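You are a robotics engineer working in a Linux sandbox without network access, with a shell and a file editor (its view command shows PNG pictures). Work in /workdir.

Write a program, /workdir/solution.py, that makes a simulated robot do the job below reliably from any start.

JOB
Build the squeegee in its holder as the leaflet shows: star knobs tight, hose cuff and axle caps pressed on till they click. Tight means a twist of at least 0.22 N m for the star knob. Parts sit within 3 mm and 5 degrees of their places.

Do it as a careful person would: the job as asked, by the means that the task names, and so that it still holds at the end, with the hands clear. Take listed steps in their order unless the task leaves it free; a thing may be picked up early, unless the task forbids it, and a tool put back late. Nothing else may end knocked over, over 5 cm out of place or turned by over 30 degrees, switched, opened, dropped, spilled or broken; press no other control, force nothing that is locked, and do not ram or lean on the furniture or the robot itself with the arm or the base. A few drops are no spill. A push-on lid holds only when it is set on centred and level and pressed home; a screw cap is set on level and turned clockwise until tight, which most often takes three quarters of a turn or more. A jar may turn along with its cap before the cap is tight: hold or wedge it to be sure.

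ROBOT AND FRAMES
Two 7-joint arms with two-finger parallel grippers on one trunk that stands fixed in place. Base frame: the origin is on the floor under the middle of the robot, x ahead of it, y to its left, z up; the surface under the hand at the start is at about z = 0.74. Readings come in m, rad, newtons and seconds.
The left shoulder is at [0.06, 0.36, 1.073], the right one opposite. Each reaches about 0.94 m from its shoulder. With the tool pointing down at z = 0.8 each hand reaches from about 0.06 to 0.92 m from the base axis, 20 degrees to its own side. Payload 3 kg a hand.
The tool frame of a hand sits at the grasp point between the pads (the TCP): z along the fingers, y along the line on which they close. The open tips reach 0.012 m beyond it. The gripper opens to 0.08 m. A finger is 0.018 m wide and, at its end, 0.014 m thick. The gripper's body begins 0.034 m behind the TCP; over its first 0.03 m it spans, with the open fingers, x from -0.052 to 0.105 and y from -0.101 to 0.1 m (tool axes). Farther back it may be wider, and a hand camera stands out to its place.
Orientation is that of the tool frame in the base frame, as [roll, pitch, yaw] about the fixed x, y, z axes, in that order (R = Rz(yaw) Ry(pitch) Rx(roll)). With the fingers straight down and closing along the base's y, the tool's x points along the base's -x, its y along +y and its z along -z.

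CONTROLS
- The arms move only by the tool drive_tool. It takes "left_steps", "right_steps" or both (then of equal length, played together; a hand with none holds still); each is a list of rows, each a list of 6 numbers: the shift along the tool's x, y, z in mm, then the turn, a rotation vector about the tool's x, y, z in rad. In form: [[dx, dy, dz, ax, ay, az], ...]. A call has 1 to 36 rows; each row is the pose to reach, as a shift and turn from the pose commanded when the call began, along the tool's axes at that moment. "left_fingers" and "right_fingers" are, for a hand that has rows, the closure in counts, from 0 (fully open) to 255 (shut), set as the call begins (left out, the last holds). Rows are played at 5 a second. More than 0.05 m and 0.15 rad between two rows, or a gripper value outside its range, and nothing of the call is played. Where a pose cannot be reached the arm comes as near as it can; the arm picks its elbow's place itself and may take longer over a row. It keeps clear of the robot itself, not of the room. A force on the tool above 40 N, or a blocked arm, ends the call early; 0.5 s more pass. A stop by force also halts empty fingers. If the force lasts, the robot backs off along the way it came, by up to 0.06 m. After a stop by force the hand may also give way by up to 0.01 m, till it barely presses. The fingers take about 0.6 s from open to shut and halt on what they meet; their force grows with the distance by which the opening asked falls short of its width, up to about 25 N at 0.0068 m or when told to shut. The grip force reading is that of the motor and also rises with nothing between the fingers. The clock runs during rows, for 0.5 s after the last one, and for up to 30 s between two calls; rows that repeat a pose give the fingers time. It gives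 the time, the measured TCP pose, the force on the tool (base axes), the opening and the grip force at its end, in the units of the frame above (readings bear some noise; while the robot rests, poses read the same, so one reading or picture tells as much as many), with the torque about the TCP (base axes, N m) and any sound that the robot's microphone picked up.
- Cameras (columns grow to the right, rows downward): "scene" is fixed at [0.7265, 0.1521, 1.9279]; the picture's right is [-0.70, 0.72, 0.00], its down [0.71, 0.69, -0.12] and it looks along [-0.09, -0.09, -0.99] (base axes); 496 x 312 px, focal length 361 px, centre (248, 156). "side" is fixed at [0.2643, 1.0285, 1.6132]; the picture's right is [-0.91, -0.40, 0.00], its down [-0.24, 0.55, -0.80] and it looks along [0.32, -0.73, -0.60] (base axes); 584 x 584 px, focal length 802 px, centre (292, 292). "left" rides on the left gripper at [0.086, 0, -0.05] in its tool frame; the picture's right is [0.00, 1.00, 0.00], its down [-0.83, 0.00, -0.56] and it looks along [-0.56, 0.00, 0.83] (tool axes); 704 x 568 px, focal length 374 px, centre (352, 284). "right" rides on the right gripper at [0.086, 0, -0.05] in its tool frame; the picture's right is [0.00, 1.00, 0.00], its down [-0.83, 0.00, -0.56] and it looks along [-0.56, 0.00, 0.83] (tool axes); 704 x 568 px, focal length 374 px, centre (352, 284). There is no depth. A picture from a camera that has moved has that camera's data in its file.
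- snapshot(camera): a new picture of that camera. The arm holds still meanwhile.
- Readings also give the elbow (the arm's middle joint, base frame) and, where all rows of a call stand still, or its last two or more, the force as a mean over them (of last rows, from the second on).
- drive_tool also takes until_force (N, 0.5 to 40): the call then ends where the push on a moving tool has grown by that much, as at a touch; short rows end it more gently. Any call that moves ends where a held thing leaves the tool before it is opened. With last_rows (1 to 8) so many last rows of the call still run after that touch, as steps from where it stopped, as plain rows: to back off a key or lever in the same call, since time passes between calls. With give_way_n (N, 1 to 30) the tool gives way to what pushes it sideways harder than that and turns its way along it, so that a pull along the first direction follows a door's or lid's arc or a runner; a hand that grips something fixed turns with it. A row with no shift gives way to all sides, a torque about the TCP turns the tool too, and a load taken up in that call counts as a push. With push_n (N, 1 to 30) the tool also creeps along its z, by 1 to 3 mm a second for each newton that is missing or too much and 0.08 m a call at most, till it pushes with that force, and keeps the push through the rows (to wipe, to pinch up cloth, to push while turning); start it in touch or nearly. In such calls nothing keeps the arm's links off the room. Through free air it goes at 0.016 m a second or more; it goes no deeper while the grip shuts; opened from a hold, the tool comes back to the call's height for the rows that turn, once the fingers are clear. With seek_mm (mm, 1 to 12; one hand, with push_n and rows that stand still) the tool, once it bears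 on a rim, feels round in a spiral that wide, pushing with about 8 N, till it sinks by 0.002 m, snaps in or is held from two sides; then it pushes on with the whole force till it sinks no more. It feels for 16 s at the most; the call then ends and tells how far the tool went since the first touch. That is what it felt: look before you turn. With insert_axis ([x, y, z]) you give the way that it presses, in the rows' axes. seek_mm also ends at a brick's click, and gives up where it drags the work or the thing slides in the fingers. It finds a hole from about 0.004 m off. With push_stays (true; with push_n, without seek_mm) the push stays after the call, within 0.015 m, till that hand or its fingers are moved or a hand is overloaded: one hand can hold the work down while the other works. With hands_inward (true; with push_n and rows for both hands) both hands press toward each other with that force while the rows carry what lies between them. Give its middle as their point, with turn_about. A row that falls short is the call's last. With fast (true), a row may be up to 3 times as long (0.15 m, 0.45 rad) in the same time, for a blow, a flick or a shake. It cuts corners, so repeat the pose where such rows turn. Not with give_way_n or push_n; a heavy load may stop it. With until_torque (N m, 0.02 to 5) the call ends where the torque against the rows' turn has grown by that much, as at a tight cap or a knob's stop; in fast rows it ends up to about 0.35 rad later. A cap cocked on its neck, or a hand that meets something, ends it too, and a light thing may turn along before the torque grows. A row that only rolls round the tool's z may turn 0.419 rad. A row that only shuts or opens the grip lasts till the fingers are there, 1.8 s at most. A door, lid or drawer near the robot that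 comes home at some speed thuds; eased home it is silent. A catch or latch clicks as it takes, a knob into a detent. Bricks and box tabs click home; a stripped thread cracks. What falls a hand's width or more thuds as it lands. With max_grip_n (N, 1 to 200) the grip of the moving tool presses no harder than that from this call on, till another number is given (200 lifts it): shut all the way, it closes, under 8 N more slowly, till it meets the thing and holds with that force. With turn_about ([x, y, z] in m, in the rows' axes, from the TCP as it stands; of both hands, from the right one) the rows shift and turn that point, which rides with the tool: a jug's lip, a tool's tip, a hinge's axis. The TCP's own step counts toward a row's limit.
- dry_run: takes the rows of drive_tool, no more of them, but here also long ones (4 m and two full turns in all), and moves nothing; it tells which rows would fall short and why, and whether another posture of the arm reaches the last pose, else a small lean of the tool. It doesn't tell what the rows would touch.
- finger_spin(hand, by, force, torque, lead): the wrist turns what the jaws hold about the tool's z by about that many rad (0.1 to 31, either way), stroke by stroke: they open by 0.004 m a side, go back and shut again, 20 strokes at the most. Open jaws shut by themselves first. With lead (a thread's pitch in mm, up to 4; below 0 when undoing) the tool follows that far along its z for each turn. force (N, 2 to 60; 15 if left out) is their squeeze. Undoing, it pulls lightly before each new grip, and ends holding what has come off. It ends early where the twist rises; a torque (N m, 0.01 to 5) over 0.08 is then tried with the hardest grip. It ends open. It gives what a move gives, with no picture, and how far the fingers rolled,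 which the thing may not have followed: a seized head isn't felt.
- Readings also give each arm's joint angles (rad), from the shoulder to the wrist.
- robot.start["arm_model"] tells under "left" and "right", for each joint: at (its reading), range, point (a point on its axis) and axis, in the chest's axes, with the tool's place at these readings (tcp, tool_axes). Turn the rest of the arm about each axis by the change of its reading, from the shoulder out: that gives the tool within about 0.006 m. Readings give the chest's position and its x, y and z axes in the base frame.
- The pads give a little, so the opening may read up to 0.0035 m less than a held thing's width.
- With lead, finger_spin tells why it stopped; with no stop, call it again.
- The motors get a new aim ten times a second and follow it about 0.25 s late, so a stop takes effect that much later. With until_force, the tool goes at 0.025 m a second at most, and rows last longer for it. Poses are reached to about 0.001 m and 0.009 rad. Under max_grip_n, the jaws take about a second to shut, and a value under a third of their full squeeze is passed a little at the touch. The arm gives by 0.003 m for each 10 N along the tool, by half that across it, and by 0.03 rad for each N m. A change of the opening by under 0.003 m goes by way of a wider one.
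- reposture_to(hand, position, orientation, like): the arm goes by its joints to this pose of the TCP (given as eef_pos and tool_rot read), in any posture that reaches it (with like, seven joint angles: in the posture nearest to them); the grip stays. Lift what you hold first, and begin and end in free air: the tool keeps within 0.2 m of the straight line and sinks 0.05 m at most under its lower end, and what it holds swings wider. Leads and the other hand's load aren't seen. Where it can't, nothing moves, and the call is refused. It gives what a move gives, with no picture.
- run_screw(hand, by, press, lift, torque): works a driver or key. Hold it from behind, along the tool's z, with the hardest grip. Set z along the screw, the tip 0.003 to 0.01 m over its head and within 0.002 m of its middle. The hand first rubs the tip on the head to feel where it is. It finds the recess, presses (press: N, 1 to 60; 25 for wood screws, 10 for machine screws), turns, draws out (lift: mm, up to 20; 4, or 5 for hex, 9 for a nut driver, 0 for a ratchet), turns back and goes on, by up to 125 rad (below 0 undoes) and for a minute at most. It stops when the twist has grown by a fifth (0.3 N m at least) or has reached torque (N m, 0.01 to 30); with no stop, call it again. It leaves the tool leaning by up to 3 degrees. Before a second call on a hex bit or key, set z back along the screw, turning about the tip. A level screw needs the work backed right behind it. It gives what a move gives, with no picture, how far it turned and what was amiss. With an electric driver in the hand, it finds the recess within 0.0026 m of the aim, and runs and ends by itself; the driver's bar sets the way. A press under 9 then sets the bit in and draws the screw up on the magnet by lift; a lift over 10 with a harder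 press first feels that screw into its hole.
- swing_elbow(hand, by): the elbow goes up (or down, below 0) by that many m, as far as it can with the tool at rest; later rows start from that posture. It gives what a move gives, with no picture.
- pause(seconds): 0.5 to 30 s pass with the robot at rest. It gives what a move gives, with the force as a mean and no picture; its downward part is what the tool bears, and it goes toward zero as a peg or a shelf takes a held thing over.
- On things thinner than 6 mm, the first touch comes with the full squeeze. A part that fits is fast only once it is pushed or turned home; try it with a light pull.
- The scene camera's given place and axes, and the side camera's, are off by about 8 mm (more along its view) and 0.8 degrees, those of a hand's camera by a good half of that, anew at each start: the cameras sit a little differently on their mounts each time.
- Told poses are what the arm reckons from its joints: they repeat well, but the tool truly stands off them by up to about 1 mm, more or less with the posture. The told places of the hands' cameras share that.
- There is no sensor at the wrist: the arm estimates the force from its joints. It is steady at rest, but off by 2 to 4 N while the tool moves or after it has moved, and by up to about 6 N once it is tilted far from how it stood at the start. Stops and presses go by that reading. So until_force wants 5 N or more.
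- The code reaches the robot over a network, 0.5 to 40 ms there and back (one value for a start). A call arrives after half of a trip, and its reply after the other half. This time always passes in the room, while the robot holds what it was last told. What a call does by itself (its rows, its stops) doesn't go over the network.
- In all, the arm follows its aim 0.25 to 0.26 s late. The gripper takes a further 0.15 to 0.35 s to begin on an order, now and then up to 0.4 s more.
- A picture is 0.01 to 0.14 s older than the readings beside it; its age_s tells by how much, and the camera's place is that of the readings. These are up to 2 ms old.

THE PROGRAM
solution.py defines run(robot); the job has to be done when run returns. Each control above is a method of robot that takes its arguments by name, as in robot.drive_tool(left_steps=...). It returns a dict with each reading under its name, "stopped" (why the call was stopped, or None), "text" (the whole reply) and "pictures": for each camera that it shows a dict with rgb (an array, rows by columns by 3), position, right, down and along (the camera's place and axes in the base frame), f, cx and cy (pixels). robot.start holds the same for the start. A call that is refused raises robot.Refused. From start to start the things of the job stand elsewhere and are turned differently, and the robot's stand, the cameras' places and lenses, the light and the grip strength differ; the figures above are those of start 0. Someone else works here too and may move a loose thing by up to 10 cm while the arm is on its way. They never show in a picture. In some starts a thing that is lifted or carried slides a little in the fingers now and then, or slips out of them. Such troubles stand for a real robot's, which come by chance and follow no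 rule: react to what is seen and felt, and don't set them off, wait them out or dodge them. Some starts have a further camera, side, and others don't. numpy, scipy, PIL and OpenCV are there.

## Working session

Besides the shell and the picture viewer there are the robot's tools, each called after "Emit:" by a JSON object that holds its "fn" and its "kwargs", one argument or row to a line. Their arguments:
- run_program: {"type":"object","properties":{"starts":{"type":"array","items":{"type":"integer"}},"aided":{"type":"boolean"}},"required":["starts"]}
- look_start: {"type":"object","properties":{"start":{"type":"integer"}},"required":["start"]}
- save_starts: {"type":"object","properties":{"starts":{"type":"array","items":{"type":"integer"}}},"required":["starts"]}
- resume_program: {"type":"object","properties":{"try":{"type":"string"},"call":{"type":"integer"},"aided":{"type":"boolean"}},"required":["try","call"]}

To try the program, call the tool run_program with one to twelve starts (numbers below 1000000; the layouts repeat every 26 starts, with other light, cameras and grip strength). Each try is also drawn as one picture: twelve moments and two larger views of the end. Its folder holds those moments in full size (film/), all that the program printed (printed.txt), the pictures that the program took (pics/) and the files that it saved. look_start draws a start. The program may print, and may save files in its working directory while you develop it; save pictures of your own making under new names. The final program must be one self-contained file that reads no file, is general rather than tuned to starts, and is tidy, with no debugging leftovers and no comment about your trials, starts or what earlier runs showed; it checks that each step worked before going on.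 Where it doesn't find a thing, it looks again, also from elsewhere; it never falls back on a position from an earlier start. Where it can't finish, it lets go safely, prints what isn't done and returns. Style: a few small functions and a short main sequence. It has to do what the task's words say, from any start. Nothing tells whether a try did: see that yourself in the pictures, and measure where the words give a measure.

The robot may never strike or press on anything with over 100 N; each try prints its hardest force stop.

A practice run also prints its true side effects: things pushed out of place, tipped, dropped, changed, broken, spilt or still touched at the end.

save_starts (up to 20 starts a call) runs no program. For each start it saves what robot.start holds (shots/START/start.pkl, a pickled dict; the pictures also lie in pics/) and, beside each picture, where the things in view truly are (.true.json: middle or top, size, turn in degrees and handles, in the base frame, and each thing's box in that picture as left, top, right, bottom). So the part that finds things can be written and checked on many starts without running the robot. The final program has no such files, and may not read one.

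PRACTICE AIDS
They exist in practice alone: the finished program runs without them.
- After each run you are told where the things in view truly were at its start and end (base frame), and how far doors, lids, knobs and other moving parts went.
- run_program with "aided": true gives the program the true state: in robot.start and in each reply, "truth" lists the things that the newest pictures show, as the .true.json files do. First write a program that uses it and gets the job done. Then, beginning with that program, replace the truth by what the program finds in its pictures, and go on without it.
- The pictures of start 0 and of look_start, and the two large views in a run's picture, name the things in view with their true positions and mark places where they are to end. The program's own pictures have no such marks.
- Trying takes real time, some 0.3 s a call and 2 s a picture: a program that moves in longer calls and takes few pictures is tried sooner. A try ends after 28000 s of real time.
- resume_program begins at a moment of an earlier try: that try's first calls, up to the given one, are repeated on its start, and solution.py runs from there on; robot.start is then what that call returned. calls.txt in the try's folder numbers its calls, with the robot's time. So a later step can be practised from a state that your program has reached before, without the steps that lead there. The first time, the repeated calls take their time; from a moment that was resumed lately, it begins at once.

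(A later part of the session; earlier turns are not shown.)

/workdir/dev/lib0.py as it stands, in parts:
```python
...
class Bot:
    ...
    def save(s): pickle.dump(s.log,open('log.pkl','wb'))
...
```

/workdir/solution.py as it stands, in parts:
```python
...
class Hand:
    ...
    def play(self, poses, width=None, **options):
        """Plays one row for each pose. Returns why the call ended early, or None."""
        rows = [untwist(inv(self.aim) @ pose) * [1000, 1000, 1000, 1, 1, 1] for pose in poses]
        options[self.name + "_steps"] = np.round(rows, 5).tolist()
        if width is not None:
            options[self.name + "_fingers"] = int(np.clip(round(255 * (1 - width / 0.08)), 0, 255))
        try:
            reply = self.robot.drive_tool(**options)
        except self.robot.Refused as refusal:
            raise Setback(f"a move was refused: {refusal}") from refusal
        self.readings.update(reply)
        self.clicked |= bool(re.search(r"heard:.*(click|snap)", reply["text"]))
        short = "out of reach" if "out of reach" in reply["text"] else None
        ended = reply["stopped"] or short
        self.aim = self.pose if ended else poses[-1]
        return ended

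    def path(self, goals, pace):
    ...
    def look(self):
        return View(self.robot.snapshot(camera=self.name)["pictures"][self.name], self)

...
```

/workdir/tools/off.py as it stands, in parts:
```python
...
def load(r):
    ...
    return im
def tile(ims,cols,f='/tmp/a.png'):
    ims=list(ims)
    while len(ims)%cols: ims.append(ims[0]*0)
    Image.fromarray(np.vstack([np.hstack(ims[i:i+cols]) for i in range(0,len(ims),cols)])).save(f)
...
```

Emit:
{"fn": "run_program", "kwargs": {
  "starts": [182,184,187,188,190,192,193,194,197,199,204,206],
  "aided": false
}}

```text
start 182: the program ran to its end; ended at 1703 s after 769 calls; force stops 0; side effects: none; picture: runs/039_start182/film.png
truly, at the start (base frame, m): notched rubber strip middle [0.657, -0.05, 0.764], turned -90.0 degrees; plain rubber strip middle [0.597, -0.077, 0.764], turned -86.0 degrees; clamp cover middle [0.72, -0.05, 0.744], turned -90.0 degrees; thick washer middle [0.884, 0.318, 0.744], turned 49.0 degrees; thick washer middle [0.691, 0.377, 0.744], turned 38.0 degrees; thick washer middle [0.739, -0.286, 0.744], turned 111.0 degrees; thick washer middle [0.674, -0.349, 0.744], turned 84.0 degrees; flanged bush middle [0.67, 0.206, 0.75], turned 164.0 degrees; bumper wheel middle [0.689, 0.285, 0.748], turned 15.0 degrees; flanged bush middle [0.69, -0.4, 0.75], turned 142.0 degrees; bumper wheel middle [0.717, -0.593, 0.748], turned -27.0 degrees; neck seal middle [0.623, 0.431, 0.744], turned 15.0 degrees; debris grid middle [0.785, -0.259, 0.749], turned 41.0 degrees; star knob middle [0.721, 0.207, 0.753], turned -178.0 degrees; star knob middle [0.889, 0.221, 0.753], turned 33.0 degrees; star knob middle [0.765, -0.351, 0.753], turned -51.0 degrees
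truly, at the end (base frame, m): notched rubber strip middle [0.84, -0.05, 0.776], turned -90.0 degrees; plain rubber strip middle [0.795, -0.05, 0.776], turned -90.0 degrees; clamp cover middle [0.817, -0.05, 0.805], turned -90.0 degrees; thick washer middle [0.808, 0.01, 0.814], turned 17.0 degrees; thick washer middle [0.821, 0.085, 0.814], turned 17.0 degrees; thick washer middle [0.808, -0.111, 0.814], turned 118.0 degrees; thick washer middle [0.821, -0.185, 0.814], turned 91.0 degrees; flanged bush middle [0.84, 0.155, 0.802], turned -155.0 degrees; bumper wheel middle [0.84, 0.155, 0.803], turned 68.0 degrees; flanged bush middle [0.841, -0.255, 0.802], turned 101.0 degrees; bumper wheel middle [0.841, -0.255, 0.803], turned -85.0 degrees; neck seal middle [0.804, -0.051, 0.814], turned -23.0 degrees; debris grid middle [0.805, -0.05, 0.839], turned 60.0 degrees; star knob middle [0.808, 0.01, 0.831], turned 81.0 degrees; star knob middle [0.82, 0.085, 0.831], turned 1.0 degrees; star knob middle [0.808, -0.11, 0.831], turned -175.0 degrees
Setback: the right hand was stopped: stopped in row 10 (right hand): the held thing left the tool; the commanded pose is now the measured one.
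The squeegee is built.

start 184: the program ran to its end; ended at 1762 s after 816 calls; force stops 0; side effects: none; picture: runs/039_start184/film.png
truly, at the start (base frame, m): notched rubber strip middle [0.657, 0.05, 0.764], turned -90.0 degrees; plain rubber strip middle [0.602, 0.009, 0.764], turned -89.0 degrees; clamp cover middle [0.732, 0.05, 0.744], turned -89.0 degrees; thick washer middle [0.701, 0.453, 0.744], turned 97.0 degrees; thick washer middle [0.699, 0.299, 0.744], turned -159.0 degrees; thick washer middle [0.753, -0.154, 0.744], turned -166.0 degrees; thick washer middle [0.808, -0.173, 0.744], turned 161.0 degrees; flanged bush middle [0.68, 0.369, 0.75], turned -52.0 degrees; bumper wheel middle [0.863, 0.297, 0.748], turned 87.0 degrees; flanged bush middle [0.812, -0.468, 0.75], turned -88.0 degrees; bumper wheel middle [0.638, -0.324, 0.748], turned 83.0 degrees; neck seal middle [0.671, 0.518, 0.744], turned 124.0 degrees; debris grid middle [0.856, -0.302, 0.749], turned 169.0 degrees; star knob middle [0.783, 0.385, 0.753], turned -180.0 degrees; star knob middle [0.614, 0.29, 0.753], turned 18.0 degrees; star knob middle [0.766, -0.229, 0.753], turned -34.0 degrees
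truly, at the end (base frame, m): notched rubber strip middle [0.839, 0.05, 0.776], turned -90.0 degrees; plain rubber strip middle [0.795, 0.051, 0.776], turned -90.0 degrees; clamp cover middle [0.817, 0.05, 0.805], turned -90.0 degrees; thick washer middle [0.82, 0.184, 0.814], turned 65.0 degrees; thick washer middle [0.808, 0.11, 0.814], turned -171.0 degrees; thick washer middle [0.808, -0.009, 0.814], turned -164.0 degrees; thick washer middle [0.821, -0.084, 0.814], turned 94.0 degrees; flanged bush middle [0.84, 0.255, 0.802], turned -19.0 degrees; bumper wheel middle [0.84, 0.256, 0.803], turned 94.0 degrees; flanged bush middle [0.841, -0.155, 0.802], turned -117.0 degrees; bumper wheel middle [0.841, -0.154, 0.803], turned 37.0 degrees; neck seal middle [0.805, 0.05, 0.814], turned 87.0 degrees; debris grid middle [0.805, 0.05, 0.839], turned -167.0 degrees; star knob middle [0.82, 0.185, 0.831], turned 84.0 degrees; star knob middle [0.808, 0.11, 0.831], turned -56.0 degrees; star knob middle [0.808, -0.01, 0.831], turned -130.0 degrees
Setback: the left hand was stopped: stopped in row 7 (left hand): the held thing left the tool; the commanded pose is now the measured one.
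The squeegee is built.

start 187: the program ran to its end; ended at 1745 s after 822 calls; force stops 0; side effects: none; picture: runs/039_start187/film.png
truly, at the start (base frame, m): notched rubber strip middle [0.65, 0.165, 0.764], turned -90.0 degrees; plain rubber strip middle [0.592, 0.145, 0.764], turned -88.0 degrees; clamp cover middle [0.732, 0.158, 0.744], turned -93.0 degrees; thick washer middle [0.846, 0.579, 0.744], turned 55.0 degrees; thick washer middle [0.717, 0.372, 0.744], turned -4.0 degrees; thick washer middle [0.575, -0.34, 0.744], turned 97.0 degrees; thick washer middle [0.589, -0.271, 0.744], turned -34.0 degrees; flanged bush middle [0.758, 0.523, 0.75], turned 117.0 degrees; bumper wheel middle [0.739, 0.455, 0.748], turned 32.0 degrees; flanged bush middle [0.689, -0.299, 0.75], turned -168.0 degrees; bumper wheel middle [0.691, -0.215, 0.748], turned 121.0 degrees; neck seal middle [0.633, 0.469, 0.744], turned -77.0 degrees; debris grid middle [0.714, -0.066, 0.749], turned -179.0 degrees; star knob middle [0.9, 0.537, 0.753], turned 90.0 degrees; star knob middle [0.664, 0.573, 0.753], turned 1.0 degrees; star knob middle [0.653, -0.09, 0.753], turned 147.0 degrees
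truly, at the end (base frame, m): notched rubber strip middle [0.84, 0.151, 0.776], turned -90.0 degrees; plain rubber strip middle [0.796, 0.15, 0.776], turned -90.0 degrees; clamp cover middle [0.817, 0.15, 0.805], turned -90.0 degrees; thick washer middle [0.821, 0.285, 0.814], turned 30.0 degrees; thick washer middle [0.808, 0.21, 0.814], turned -13.0 degrees; thick washer middle [0.821, 0.015, 0.814], turned 128.0 degrees; thick washer middle [0.808, 0.09, 0.814], turned 2.0 degrees; flanged bush middle [0.841, 0.355, 0.802], turned 130.0 degrees; bumper wheel middle [0.841, 0.355, 0.803], turned 83.0 degrees; flanged bush middle [0.842, -0.055, 0.802], turned -143.0 degrees; bumper wheel middle [0.842, -0.055, 0.803], turned -179.0 degrees; neck seal middle [0.805, 0.15, 0.814], turned -79.0 degrees; debris grid middle [0.805, 0.15, 0.839], turned -164.0 degrees; star knob middle [0.808, 0.21, 0.831], turned 64.0 degrees; star knob middle [0.82, 0.285, 0.831], turned -88.0 degrees; star knob middle [0.808, 0.09, 0.831], turned 163.0 degrees
Setback: the star knob is not where it was.
The squeegee is built.

start 188: the program ran to its end; ended at 1766 s after 810 calls; force stops 0; side effects: none; picture: runs/039_start188/film.png
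truly, at the start (base frame, m): notched rubber strip middle [0.657, -0.05, 0.764], turned -90.0 degrees; plain rubber strip middle [0.595, -0.014, 0.764], turned -87.0 degrees; clamp cover middle [0.738, -0.101, 0.744], turned -87.0 degrees; thick washer middle [0.873, 0.298, 0.744], turned 22.0 degrees; thick washer middle [0.691, 0.285, 0.744], turned 141.0 degrees; thick washer middle [0.696, -0.309, 0.744], turned -10.0 degrees; thick washer middle [0.889, -0.301, 0.744], turned -24.0 degrees; flanged bush middle [0.668, 0.398, 0.75], turned -179.0 degrees; bumper wheel middle [0.809, 0.215, 0.748], turned 153.0 degrees; flanged bush middle [0.599, -0.241, 0.75], turned -167.0 degrees; bumper wheel middle [0.84, -0.428, 0.748], turned 111.0 degrees; neck seal middle [0.606, 0.41, 0.744], turned 139.0 degrees; debris grid middle [0.645, -0.26, 0.749], turned -139.0 degrees; star knob middle [0.828, 0.395, 0.753], turned -174.0 degrees; star knob middle [0.692, 0.223, 0.753], turned -19.0 degrees; star knob middle [0.662, -0.403, 0.753], turned 35.0 degrees
truly, at the end (base frame, m): notched rubber strip middle [0.839, -0.05, 0.776], turned -90.0 degrees; plain rubber strip middle [0.795, -0.05, 0.776], turned -90.0 degrees; clamp cover middle [0.817, -0.05, 0.805], turned -90.0 degrees; thick washer middle [0.82, 0.085, 0.814], turned -2.0 degrees; thick washer middle [0.808, 0.009, 0.814], turned 107.0 degrees; thick washer middle [0.82, -0.184, 0.814], turned -6.0 degrees; thick washer middle [0.807, -0.11, 0.814], turned -86.0 degrees; flanged bush middle [0.84, 0.155, 0.802], turned -151.0 degrees; bumper wheel middle [0.84, 0.154, 0.803], turned -148.0 degrees; flanged bush middle [0.841, -0.256, 0.802], turned 147.0 degrees; bumper wheel middle [0.841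, -0.255, 0.803], turned -172.0 degrees; neck seal middle [0.805, -0.051, 0.814], turned 108.0 degrees; debris grid middle [0.805, -0.05, 0.839], turned -116.0 degrees; star knob middle [0.82, 0.085, 0.831], turned 102.0 degrees; star knob middle [0.808, 0.01, 0.831], turned -107.0 degrees; star knob middle [0.821, -0.185, 0.831], turned -76.0 degrees
The squeegee is built.

start 190: the program ran to its end; ended at 1970 s after 883 calls; force stops 0; side effects: none; picture: runs/039_start190/film.png
truly, at the start (base frame, m): notched rubber strip middle [0.657, -0.05, 0.764], turned -90.0 degrees; plain rubber strip middle [0.603, -0.059, 0.764], turned -93.0 degrees; clamp cover middle [0.72, -0.05, 0.744], turned -90.0 degrees; thick washer middle [0.832, 0.163, 0.744], turned 10.0 degrees; thick washer middle [0.755, 0.199, 0.744], turned -72.0 degrees; thick washer middle [0.591, -0.362, 0.744], turned 88.0 degrees; thick washer middle [0.827, -0.523, 0.744], turned 89.0 degrees; flanged bush middle [0.595, 0.199, 0.75], turned -64.0 degrees; bumper wheel middle [0.847, 0.341, 0.748], turned 179.0 degrees; flanged bush middle [0.913, -0.354, 0.75], turned 101.0 degrees; bumper wheel middle [0.661, -0.295, 0.748], turned 57.0 degrees; neck seal middle [0.911, 0.141, 0.744], turned -5.0 degrees; debris grid middle [0.735, -0.273, 0.749], turned -172.0 degrees; star knob middle [0.74, 0.256, 0.753], turned -106.0 degrees; star knob middle [0.663, 0.196, 0.753], turned -9.0 degrees; star knob middle [0.835, -0.46, 0.753], turned 138.0 degrees
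truly, at the end (base frame, m): notched rubber strip middle [0.839, -0.05, 0.776], turned -90.0 degrees; plain rubber strip middle [0.795, -0.051, 0.776], turned -90.0 degrees; clamp cover middle [0.817, -0.05, 0.805], turned -90.0 degrees; thick washer middle [0.821, 0.085, 0.814], turned 74.0 degrees; thick washer middle [0.808, -0.111, 0.814], turned 113.0 degrees; thick washer middle [0.821, -0.185, 0.814], turned 119.0 degrees; flanged bush middle [0.84, 0.154, 0.802], turned -16.0 degrees; bumper wheel middle [0.84, 0.154, 0.803], turned -127.0 degrees; flanged bush middle [0.841, -0.255, 0.802], turned -172.0 degrees; bumper wheel middle [0.84, -0.255, 0.803], turned 8.0 degrees; neck seal middle [0.805, -0.05, 0.814], turned -34.0 degrees; debris grid middle [0.805, -0.05, 0.839], turned -129.0 degrees; star knob middle [0.82, 0.085, 0.831], turned 180.0 degrees; star knob middle [0.808, 0.01, 0.831], turned -130.0 degrees; star knob middle [0.821, -0.185, 0.831], turned 118.0 degrees; star knob middle [0.808, -0.11, 0.831], turned -55.0 degrees
Setback: the body has slid in the fingers.
Setback: the thick washer did not go on.
Setback: the bumper wheel has slid in the fingers.
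The squeegee is built.

start 192: the program ran to its end; ended at 1760 s after 810 calls; force stops 0; side effects: none; picture: runs/039_start192/film.png
truly, at the start (base frame, m): notched rubber strip middle [0.657, 0.05, 0.764], turned -90.0 degrees; plain rubber strip middle [0.588, 0.049, 0.764], turned -98.0 degrees; clamp cover middle [0.734, 0.048, 0.744], turned -91.0 degrees; thick washer middle [0.717, 0.559, 0.744], turned 165.0 degrees; thick washer middle [0.615, 0.42, 0.744], turned -21.0 degrees; thick washer middle [0.842, -0.274, 0.744], turned -118.0 degrees; thick washer middle [0.611, -0.399, 0.744], turned -4.0 degrees; flanged bush middle [0.708, 0.361, 0.75], turned -9.0 degrees; bumper wheel middle [0.703, 0.293, 0.748], turned -84.0 degrees; flanged bush middle [0.635, -0.165, 0.75], turned -85.0 degrees; bumper wheel middle [0.703, -0.199, 0.748], turned -91.0 degrees; neck seal middle [0.679, 0.465, 0.744], turned -163.0 degrees; debris grid middle [0.7, -0.364, 0.749], turned -105.0 degrees; star knob middle [0.878, 0.335, 0.753], turned 156.0 degrees; star knob middle [0.599, 0.286, 0.753], turned 18.0 degrees; star knob middle [0.616, -0.258, 0.753], turned 150.0 degrees
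truly, at the end (base frame, m): notched rubber strip middle [0.839, 0.051, 0.776], turned -90.0 degrees; plain rubber strip middle [0.795, 0.05, 0.776], turned -90.0 degrees; clamp cover middle [0.817, 0.05, 0.805], turned -90.0 degrees; thick washer middle [0.821, 0.185, 0.814], turned 125.0 degrees; thick washer middle [0.808, 0.11, 0.814], turned -48.0 degrees; thick washer middle [0.808, -0.011, 0.814], turned -119.0 degrees; thick washer middle [0.82, -0.085, 0.814], turned 3.0 degrees; flanged bush middle [0.84, 0.255, 0.802], turned 28.0 degrees; bumper wheel middle [0.84, 0.254, 0.803], turned -154.0 degrees; flanged bush middle [0.841, -0.156, 0.802], turned -137.0 degrees; bumper wheel middle [0.841, -0.156, 0.803], turned -154.0 degrees; neck seal middle [0.805, 0.049, 0.814], turned 158.0 degrees; debris grid middle [0.805, 0.05, 0.839], turned -74.0 degrees; star knob middle [0.82, 0.185, 0.831], turned 32.0 degrees; star knob middle [0.808, 0.109, 0.831], turned -82.0 degrees; star knob middle [0.808, -0.011, 0.831], turned 39.0 degrees
Setback: the flanged bush is not where it was.
The squeegee is built.

start 193: the program ran to its end; ended at 1778 s after 807 calls; force stops 0; side effects: none; picture: runs/039_start193/film.png
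truly, at the start (base frame, m): notched rubber strip middle [0.657, 0.05, 0.764], turned -90.0 degrees; plain rubber strip middle [0.602, 0.059, 0.764], turned -92.0 degrees; clamp cover middle [0.72, 0.05, 0.744], turned -90.0 degrees; thick washer middle [0.839, 0.263, 0.744], turned 72.0 degrees; thick washer middle [0.769, 0.469, 0.744], turned -2.0 degrees; thick washer middle [0.815, -0.18, 0.744], turned -139.0 degrees; thick washer middle [0.668, -0.181, 0.744], turned -109.0 degrees; flanged bush middle [0.72, 0.38, 0.75], turned -144.0 degrees; bumper wheel middle [0.822, 0.407, 0.748], turned -2.0 degrees; flanged bush middle [0.581, -0.248, 0.75], turned 125.0 degrees; bumper wheel middle [0.751, -0.421, 0.748], turned 128.0 degrees; neck seal middle [0.69, 0.46, 0.744], turned -167.0 degrees; debris grid middle [0.633, -0.466, 0.749], turned -69.0 degrees; star knob middle [0.814, 0.317, 0.753], turned 163.0 degrees; star knob middle [0.69, 0.301, 0.753], turned -174.0 degrees; star knob middle [0.893, -0.31, 0.753], turned -86.0 degrees
truly, at the end (base frame, m): notched rubber strip middle [0.839, 0.05, 0.776], turned -90.0 degrees; plain rubber strip middle [0.796, 0.05, 0.776], turned -90.0 degrees; clamp cover middle [0.816, 0.05, 0.805], turned -90.0 degrees; thick washer middle [0.808, 0.109, 0.814], turned 72.0 degrees; thick washer middle [0.82, 0.184, 0.814], turned -33.0 degrees; thick washer middle [0.809, -0.011, 0.814], turned 163.0 degrees; flanged bush middle [0.841, 0.255, 0.802], turned -113.0 degrees; bumper wheel middle [0.841, 0.255, 0.803], turned 39.0 degrees; flanged bush middle [0.841, -0.155, 0.802], turned 86.0 degrees; bumper wheel middle [0.841, -0.155, 0.803], turned 89.0 degrees; neck seal middle [0.805, 0.049, 0.814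], turned 154.0 degrees; debris grid middle [0.805, 0.05, 0.839], turned -16.0 degrees; star knob middle [0.82, 0.185, 0.831], turned 56.0 degrees; star knob middle [0.808, 0.11, 0.83], turned 86.0 degrees; star knob middle [0.808, -0.01, 0.83], turned 79.0 degrees; star knob middle [0.821, -0.085, 0.83], turned 13.0 degrees
The squeegee is built.

start 194: the program ran to its end; ended at 2111 s after 963 calls; force stops 0; side effects: none; picture: runs/039_start194/film.png
truly, at the start (base frame, m): notched rubber strip middle [0.707, 0.05, 0.764], turned -90.0 degrees; plain rubber strip middle [0.639, 0.037, 0.764], turned -88.0 degrees; clamp cover middle [0.779, 0.048, 0.744], turned -89.0 degrees; thick washer middle [0.828, 0.319, 0.744], turned -8.0 degrees; thick washer middle [0.834, 0.381, 0.744], turned 23.0 degrees; thick washer middle [0.707, -0.518, 0.744], turned 178.0 degrees; thick washer middle [0.658, -0.407, 0.744], turned -120.0 degrees; flanged bush middle [0.873, 0.446, 0.75], turned -38.0 degrees; bumper wheel middle [0.756, 0.333, 0.748], turned 22.0 degrees; flanged bush middle [0.684, -0.338, 0.75], turned -159.0 degrees; bumper wheel middle [0.881, -0.455, 0.748], turned 100.0 degrees; neck seal middle [0.781, 0.451, 0.744], turned 35.0 degrees; debris grid middle [0.766, -0.303, 0.749], turned -121.0 degrees; star knob middle [0.656, 0.367, 0.753], turned 106.0 degrees; star knob middle [0.664, 0.261, 0.753], turned 71.0 degrees; star knob middle [0.761, -0.197, 0.753], turned -49.0 degrees
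truly, at the end (base frame, m): notched rubber strip middle [0.89, 0.05, 0.776], turned -90.0 degrees; plain rubber strip middle [0.845, 0.051, 0.776], turned -90.0 degrees; clamp cover middle [0.867, 0.05, 0.805], turned -90.0 degrees; thick washer middle [0.858, 0.11, 0.814], turned -29.0 degrees; thick washer middle [0.87, 0.185, 0.814], turned 0.0 degrees; thick washer middle [0.87, -0.086, 0.814], turned -155.0 degrees; thick washer middle [0.858, -0.01, 0.814], turned -89.0 degrees; flanged bush middle [0.89, 0.254, 0.802], turned -9.0 degrees; bumper wheel middle [0.891, 0.254, 0.803], turned -52.0 degrees; flanged bush middle [0.891, -0.155, 0.802], turned -143.0 degrees; bumper wheel middle [0.891, -0.156, 0.803], turned 167.0 degrees; neck seal middle [0.855, 0.049, 0.814], turned 12.0 degrees; debris grid middle [0.855, 0.05, 0.839], turned -96.0 degrees; star knob middle [0.87, 0.185, 0.831], turned -14.0 degrees; star knob middle [0.858, 0.11, 0.831], turned -46.0 degrees; star knob middle [0.858, -0.01, 0.831], turned -169.0 degrees
Setback: the star knob has slid in the fingers.
Setback: the star knob has slid in the fingers.
Setback: the flanged bush is not where it was.
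Setback: the bumper wheel did not go on.
The squeegee is built.

start 197: the program ran to its end; ended at 1753 s after 814 calls; force stops 0; side effects: none; picture: runs/039_start197/film.png
truly, at the start (base frame, m): notched rubber strip middle [0.657, -0.05, 0.764], turned -90.0 degrees; plain rubber strip middle [0.612, -0.05, 0.764], turned -90.0 degrees; clamp cover middle [0.737, -0.03, 0.744], turned -91.0 degrees; thick washer middle [0.617, 0.212, 0.744], turned 110.0 degrees; thick washer middle [0.593, 0.405, 0.744], turned 104.0 degrees; thick washer middle [0.729, -0.313, 0.744], turned 173.0 degrees; thick washer middle [0.734, -0.269, 0.744], turned -113.0 degrees; flanged bush middle [0.672, 0.299, 0.75], turned 53.0 degrees; bumper wheel middle [0.691, 0.219, 0.748], turned -66.0 degrees; flanged bush middle [0.566, -0.159, 0.75], turned 15.0 degrees; bumper wheel middle [0.92, -0.306, 0.748], turned -96.0 degrees; neck seal middle [0.724, 0.386, 0.744], turned 31.0 degrees; debris grid middle [0.614, -0.549, 0.749], turned 79.0 degrees; star knob middle [0.832, 0.246, 0.753], turned 30.0 degrees; star knob middle [0.861, 0.327, 0.753], turned -110.0 degrees; star knob middle [0.668, -0.385, 0.753], turned 106.0 degrees
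truly, at the end (base frame, m): notched rubber strip middle [0.839, -0.05, 0.776], turned -90.0 degrees; plain rubber strip middle [0.795, -0.051, 0.776], turned -90.0 degrees; clamp cover middle [0.817, -0.051, 0.805], turned -90.0 degrees; thick washer middle [0.808, 0.01, 0.814], turned 87.0 degrees; thick washer middle [0.82, 0.084, 0.814], turned 73.0 degrees; thick washer middle [0.82, -0.185, 0.814], turned -164.0 degrees; thick washer middle [0.808, -0.11, 0.814], turned -145.0 degrees; flanged bush middle [0.841, 0.155, 0.802], turned 95.0 degrees; bumper wheel middle [0.841, 0.155, 0.803], turned -10.0 degrees; bumper wheel middle [0.841, -0.256, 0.803], turned -12.0 degrees; neck seal middle [0.805, -0.05, 0.814], turned -2.0 degrees; star knob middle [0.808, 0.01, 0.831], turned -36.0 degrees; star knob middle [0.82, 0.085, 0.831], turned 160.0 degrees; star knob middle [0.808, -0.11, 0.831], turned 0.0 degrees; star knob middle [0.82, -0.185, 0.831], turned -170.0 degrees; axle cap middle [0.841, 0.155, 0.821], turned -21.0 degrees
Setback: the thick washer is not where it was.
The squeegee is built.

start 199: the program ran to its end; ended at 1663 s after 750 calls; force stops 0; side effects: none; picture: runs/039_start199/film.png
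truly, at the start (base frame, m): notched rubber strip middle [0.657, 0.15, 0.764], turned -90.0 degrees; plain rubber strip middle [0.612, 0.15, 0.764], turned -90.0 degrees; clamp cover middle [0.74, 0.144, 0.744], turned -87.0 degrees; thick washer middle [0.787, 0.617, 0.744], turned 29.0 degrees; thick washer middle [0.568, 0.233, 0.744], turned -173.0 degrees; thick washer middle [0.639, -0.074, 0.744], turned -54.0 degrees; thick washer middle [0.804, -0.09, 0.744], turned 173.0 degrees; flanged bush middle [0.649, 0.373, 0.75], turned -85.0 degrees; bumper wheel middle [0.892, 0.287, 0.748], turned 20.0 degrees; flanged bush middle [0.873, -0.265, 0.75], turned 38.0 degrees; bumper wheel middle [0.831, -0.164, 0.748], turned -52.0 degrees; neck seal middle [0.648, 0.539, 0.744], turned 64.0 degrees; debris grid middle [0.608, -0.235, 0.749], turned -93.0 degrees; star knob middle [0.704, 0.395, 0.753], turned -20.0 degrees; star knob middle [0.72, 0.472, 0.753], turned 175.0 degrees; star knob middle [0.755, -0.289, 0.753], turned 42.0 degrees
truly, at the end (base frame, m): notched rubber strip middle [0.84, 0.151, 0.776], turned -90.0 degrees; plain rubber strip middle [0.795, 0.15, 0.776], turned -90.0 degrees; clamp cover middle [0.817, 0.149, 0.805], turned -90.0 degrees; thick washer middle [0.82, 0.284, 0.814], turned 4.0 degrees; thick washer middle [0.808, 0.209, 0.814], turned -178.0 degrees; thick washer middle [0.807, 0.089, 0.814], turned -38.0 degrees; thick washer middle [0.82, 0.015, 0.814], turned 177.0 degrees; flanged bush middle [0.84, 0.355, 0.802], turned -56.0 degrees; bumper wheel middle [0.84, 0.355, 0.803], turned 79.0 degrees; flanged bush middle [0.841, -0.055, 0.802], turned 60.0 degrees; bumper wheel middle [0.841, -0.056, 0.803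], turned 7.0 degrees; neck seal middle [0.805, 0.149, 0.814], turned 27.0 degrees; debris grid middle [0.805, 0.15, 0.839], turned -58.0 degrees; star knob middle [0.808, 0.21, 0.831], turned -91.0 degrees; star knob middle [0.82, 0.285, 0.831], turned 93.0 degrees; star knob middle [0.821, 0.015, 0.831], turned -44.0 degrees
The squeegee is built.

start 204: the program ran to its end; ended at 1704 s after 778 calls; force stops 1, the hardest at 40 N; side effects: none; picture: runs/039_start204/film.png
truly, at the start (base frame, m): notched rubber strip middle [0.657, 0.1, 0.764], turned -90.0 degrees; plain rubber strip middle [0.612, 0.1, 0.764], turned -90.0 degrees; clamp cover middle [0.73, 0.084, 0.744], turned -89.0 degrees; thick washer middle [0.841, 0.321, 0.744], turned -154.0 degrees; thick washer middle [0.774, 0.5, 0.744], turned -112.0 degrees; thick washer middle [0.57, 0.028, 0.744], turned 89.0 degrees; thick washer middle [0.605, -0.178, 0.744], turned 99.0 degrees; flanged bush middle [0.928, 0.392, 0.75], turned 171.0 degrees; bumper wheel middle [0.713, 0.369, 0.748], turned -76.0 degrees; flanged bush middle [0.801, -0.197, 0.75], turned 26.0 degrees; bumper wheel middle [0.703, -0.149, 0.748], turned 37.0 degrees; neck seal middle [0.674, 0.451, 0.744], turned 154.0 degrees; debris grid middle [0.743, -0.214, 0.749], turned 177.0 degrees; star knob middle [0.608, 0.433, 0.753], turned -94.0 degrees; star knob middle [0.878, 0.48, 0.753], turned 85.0 degrees; star knob middle [0.611, -0.24, 0.753], turned -94.0 degrees
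truly, at the end (base frame, m): notched rubber strip middle [0.84, 0.101, 0.776], turned -90.0 degrees; plain rubber strip middle [0.796, 0.101, 0.776], turned -90.0 degrees; clamp cover middle [0.817, 0.1, 0.805], turned -90.0 degrees; thick washer middle [0.808, 0.16, 0.814], turned -98.0 degrees; thick washer middle [0.821, 0.234, 0.814], turned -152.0 degrees; thick washer middle [0.82, -0.035, 0.814], turned 116.0 degrees; flanged bush middle [0.841, 0.305, 0.802], turned 93.0 degrees; bumper wheel middle [0.841, 0.304, 0.803], turned -33.0 degrees; flanged bush middle [0.84, -0.105, 0.802], turned -20.0 degrees; bumper wheel middle [0.84, -0.105, 0.803], turned -29.0 degrees; neck seal middle [0.805, 0.1, 0.814], turned 136.0 degrees; debris grid middle [0.805, 0.1, 0.839], turned -82.0 degrees; star knob middle [0.808, 0.16, 0.831], turned -161.0 degrees; star knob middle [0.821, 0.235, 0.831], turned 23.0 degrees; star knob middle [0.808, 0.04, 0.831], turned -87.0 degrees; star knob middle [0.82, -0.035, 0.831], turned -33.0 degrees
Setback: the left hand was stopped: stopped in row 15 (left hand): the held thing left the tool; the commanded pose is now the measured one.
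The squeegee is built.

start 206: the program ran to its end; ended at 386 s after 194 calls; force stops 0; side effects: none; picture: runs/039_start206/film.png
truly, at the start (base frame, m): notched rubber strip middle [0.707, 0.15, 0.764], turned -90.0 degrees; plain rubber strip middle [0.662, 0.15, 0.764], turned -90.0 degrees; clamp cover middle [0.781, 0.159, 0.744], turned -91.0 degrees; thick washer middle [0.848, 0.434, 0.744], turned 48.0 degrees; thick washer middle [0.689, 0.493, 0.744], turned 114.0 degrees; thick washer middle [0.75, -0.268, 0.744], turned -10.0 degrees; thick washer middle [0.691, -0.163, 0.744], turned -100.0 degrees; flanged bush middle [0.643, 0.382, 0.75], turned 138.0 degrees; bumper wheel middle [0.92, 0.462, 0.748], turned 21.0 degrees; flanged bush middle [0.657, -0.3, 0.75], turned -23.0 degrees; bumper wheel middle [0.762, -0.16, 0.748], turned -82.0 degrees; neck seal middle [0.793, 0.431, 0.744], turned -93.0 degrees; debris grid middle [0.63, -0.157, 0.749], turned -29.0 degrees; star knob middle [0.718, 0.38, 0.753], turned -75.0 degrees; star knob middle [0.75, 0.598, 0.753], turned 168.0 degrees; star knob middle [0.71, -0.073, 0.753], turned 20.0 degrees
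truly, at the end (base frame, m): notched rubber strip middle [0.889, 0.15, 0.777], turned -90.0 degrees; plain rubber strip middle [0.846, 0.15, 0.777], turned -90.0 degrees; clamp cover middle [0.867, 0.15, 0.805], turned -90.0 degrees; thick washer middle [0.936, 0.417, 0.744], turned 54.0 degrees; thick washer middle [0.871, 0.284, 0.814], turned 105.0 degrees; thick washer middle [0.75, -0.268, 0.744], turned -10.0 degrees; thick washer middle [0.691, -0.163, 0.744], turned -100.0 degrees; flanged bush middle [0.643, 0.382, 0.75], turned 138.0 degrees; bumper wheel middle [0.765, 0.51, 0.748], turned -5.0 degrees; flanged bush middle [0.657, -0.3, 0.75], turned -23.0 degrees; bumper wheel middle [0.762, -0.16, 0.748], turned -82.0 degrees; neck seal middle [0.793, 0.431, 0.744], turned -93.0 degrees; debris grid middle [0.63, -0.157, 0.749], turned -29.0 degrees; star knob middle [0.718, 0.38, 0.753], turned -75.0 degrees; star knob middle [0.75, 0.598, 0.753], turned 168.0 degrees; star knob middle [0.71, -0.073, 0.753], turned 20.0 degrees
Setback: the thick washer is not where it was.
Setback: the thick washer is not where it was.
Setback: the hands can't get at the thick washer.
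Setback: the hands can't get at the thick washer.
Setback: the hands can't get at the thick washer.
Setback: the hands can't get at the thick washer.
Setback: the hands can't get at the thick washer.
Setback: the hands can't get at the thick washer.
Not done: thick washer, thick washer, thick washer, star knob, star knob, star knob, star knob, debris grid, neck seal, hose cuff, flanged bush, flanged bush, bumper wheel, bumper wheel, axle cap, axle cap
```

```bash
cd /workdir; cmp solution.py runs/039_start182/solution.py && echo "solution.py is the one that was run"; ls runs/039_start182/film | tail -4; python3 - <<'P'
import json,numpy as np,glob,os
from PIL import Image
import cv2
ims=[]
for s in (182,184,187,188,190,192,193,194,197,199,204,206):
    fs=sorted(glob.glob(f'/workdir/runs/039_start{s}/film/*'))
    im=np.array(Image.open(f'/workdir/runs/039_start{s}/film.png').convert('RGB'))[400:600,960:1280]
    full=[f for f in fs if f.endswith(('.png','.jpg'))]
    big=np.array(Image.open(full[-1]).convert('RGB'))
    f=big.astype(float); m=((f[...,0]>1.15*f[...,2]+50)&(f[...,1]>1.15*f[...,2]+40)).astype(np.uint8)
    k,l,st,c=cv2.connectedComponentsWithStats(m)
    cs=np.array([c[i] for i in range(1,k) if 25<st[i,4]<400 and 0.6<st[i,2]/st[i,3]<1.6])
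    h,w=big.shape[:2]
    if len(cs):
        n=[(np.linalg.norm(cs-p,axis=1)<0.13*w).sum() for p in cs]; p=cs[np.argmax(n)]; mid=cs[np.linalg.norm(cs-p,axis=1)<0.2*w].mean(0)
    else: mid=np.array([w/2,h/2])
    z=320/(0.42*w)
    c=cv2.warpAffine(big,np.array([[z,0,160-z*mid[0]],[0,z,160-z*mid[1]]]),(320,320),flags=cv2.INTER_CUBIC)
    cv2.putText(c,str(s),(4,18),0,0.7,(255,0,255),2); ims.append(c)
Image.fromarray(np.vstack([np.hstack(ims[i:i+4]) for i in range(0,12,4)])).save('/tmp/a.png')
P
```

```text
solution.py is the one that was run
08_988s.png
09_1219s.png
10_1429s.png
11_1703s.png
```

View /tmp/a.png

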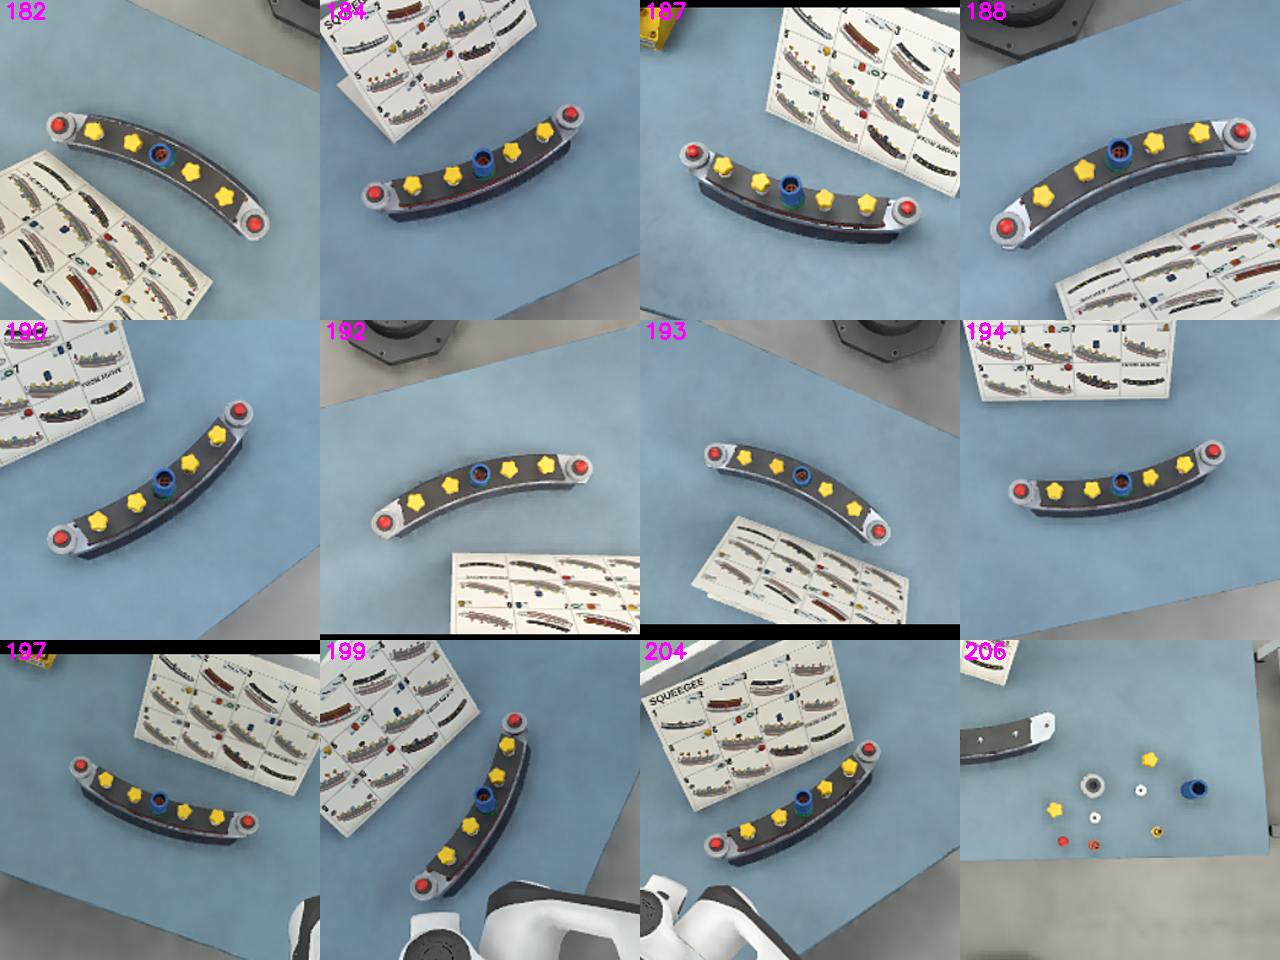

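View /workdir/runs/039_start206/film.png

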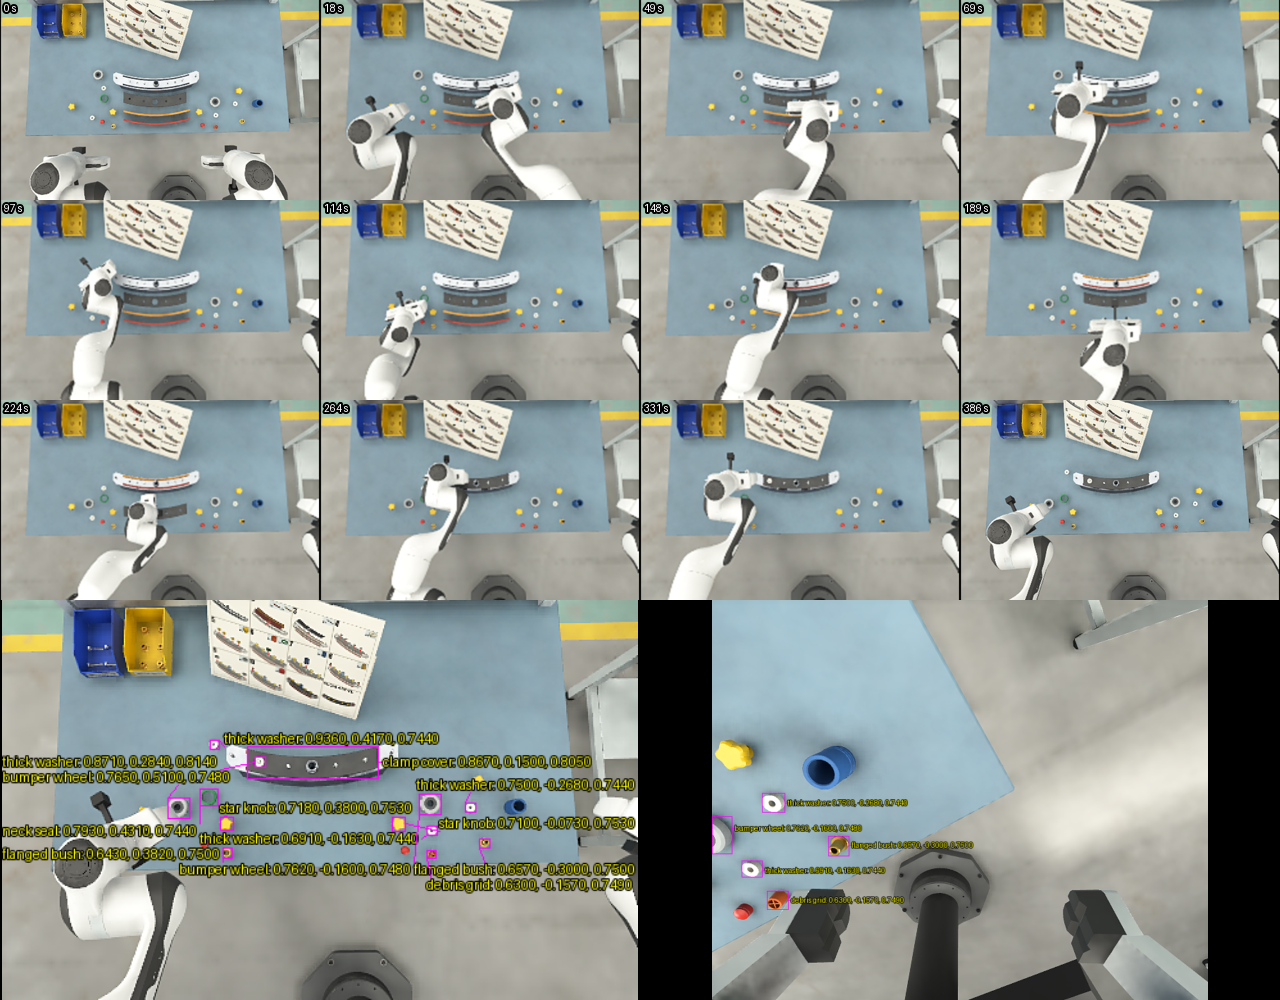

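```bash
cd /workdir; awk '$2>240 && $2<335' runs/039_start206/calls.txt | tr '\n' ';' | sed 's/drive_tool/d/g; s/snapshot/SNAP/g'; echo; python3 - <<'P'
import json,numpy as np,glob,os
from PIL import Image
import cv2
fs=sorted(glob.glob('/workdir/runs/039_start206/pics/*_left.png'),key=lambda f:int(os.path.basename(f).split('_')[0]))
ims=[]
for f in fs[-26:-8]:
    d=json.load(open(f[:-4]+'.json')); im=np.array(Image.open(f).convert('RGB')).copy()
    for p,col in (((0.848,0.434,0.746),(255,0,255)),((0.936,0.417,0.746),(0,255,0))):
        v=np.array(p)-d['position']; z=v@d['along']
        if z>0.02: cv2.circle(im,(int(d['cx']+d['f']*(v@d['right'])/z),int(d['cy']+d['f']*(v@d['down'])/z)),int(d['f']*0.022/z),col,3)
    im=cv2.resize(im,(213,172),interpolation=cv2.INTER_AREA); cv2.putText(im,f"{os.path.basename(f)[:3]} z{d['position'][2]:.2f}",(4,16),0,0.5,(255,0,255),2); ims.append(im)
Image.fromarray(np.vstack([np.hstack(ims[i:i+6]) for i in range(0,18,6)])).save('/tmp/a.png')
P
grep -n -i "trial\|start [0-9]\|debug\|open(\|pickle\|truth" solution.py | head; for s in 182 184 187 188 190 192 193 194 197 199 204; do echo $s $(grep -c "left the tool" runs/039_start$s/printed.txt) $(grep -c "slid" runs/039_start$s/printed.txt) $(grep -c "did not go" runs/039_start$s/printed.txt); done
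```

```text
106 244.3 s d;107 245.5 s d;108 246.4 s d;109 246.4 s SNAP;110 251.0 s d;111 252.1 s d;112 253.0 s d;113 254.4 s d;114 255.5 s d;115 260.5 s d;116 260.5 s SNAP;117 261.7 s d;118 262.6 s d;119 264.3 s d;120 265.5 s d;121 269.2 s d;122 270.1 s d;123 271.3 s d;124 272.6 s d;125 272.6 s SNAP;126 275.5 s d;127 276.6 s d;128 277.6 s d;129 277.6 s SNAP;130 281.3 s d;131 282.5 s d;132 283.4 s d;133 283.4 s SNAP;134 287.7 s d;135 288.8 s d;136 289.7 s d;137 289.8 s SNAP;138 292.4 s d;139 293.8 s d;140 296.1 s d;141 296.1 s SNAP;142 300.7 s d;143 301.9 s d;144 302.8 s d;145 302.8 s SNAP;146 307.1 s d;147 308.2 s d;148 309.2 s d;149 309.2 s SNAP;150 313.5 s d;151 314.6 s d;152 315.6 s d;153 315.6 s SNAP;154 318.1 s d;155 319.4 s d;156 321.8 s d;157 321.8 s SNAP;158 327.6 s d;159 327.6 s SNAP;160 329.9 s d;161 331.2 s d;162 332.7 s d;163 332.8 s SNAP;
635:        def misses(trial):
636:            spots = view.project(apply(frame @ twist(trial * spread) @ local, points))
690:        trials = views[0].project(apply(views[0].tcp, points)) + shifts
691:        falls = sample(image, trials - 1.5 * normals) - sample(image, trials + 1.5 * normals)
692:        pixels = trials[np.argmax(np.minimum(falls, 30).sum(axis=1))]
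716:    def misses(trial):
717:        mount, offset, *errors = (trial * spread).reshape(-1, 6)
720:        return np.concatenate([trial, gaps(views[0], mount, views[0].tcp, pads), *slots])
730:               key=lambda trial: np.sum(votes * view.paint(kind.pieces, trial)))
182 1 0 0
184 1 0 0
187 0 0 0
188 0 0 0
190 0 2 1
192 0 0 0
193 0 0 0
194 0 2 1
197 0 0 0
199 0 0 0
204 1 0 0
```

View /tmp/a.png

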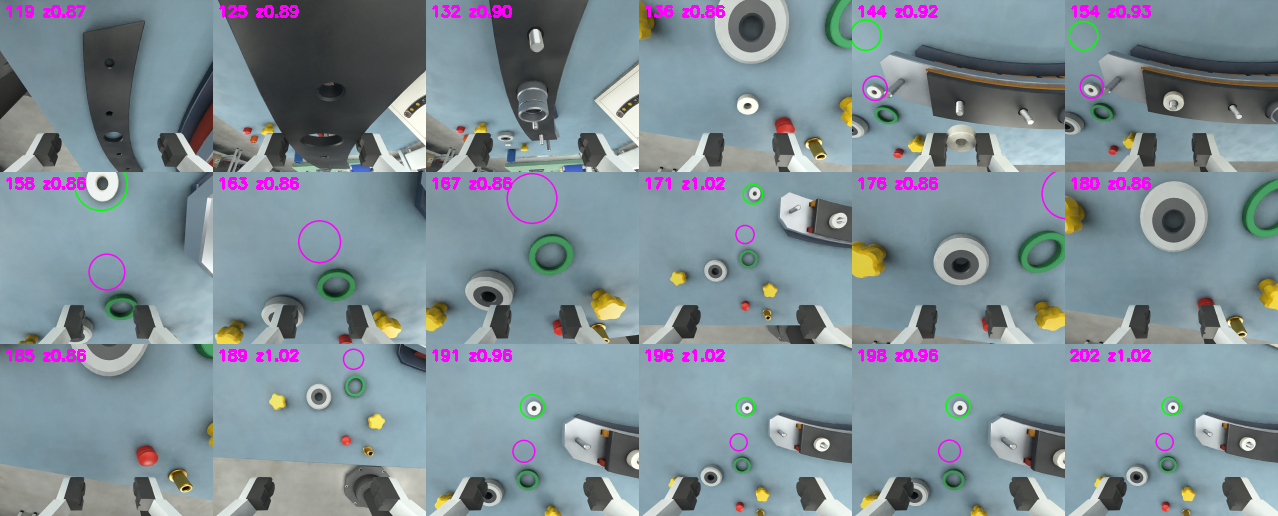

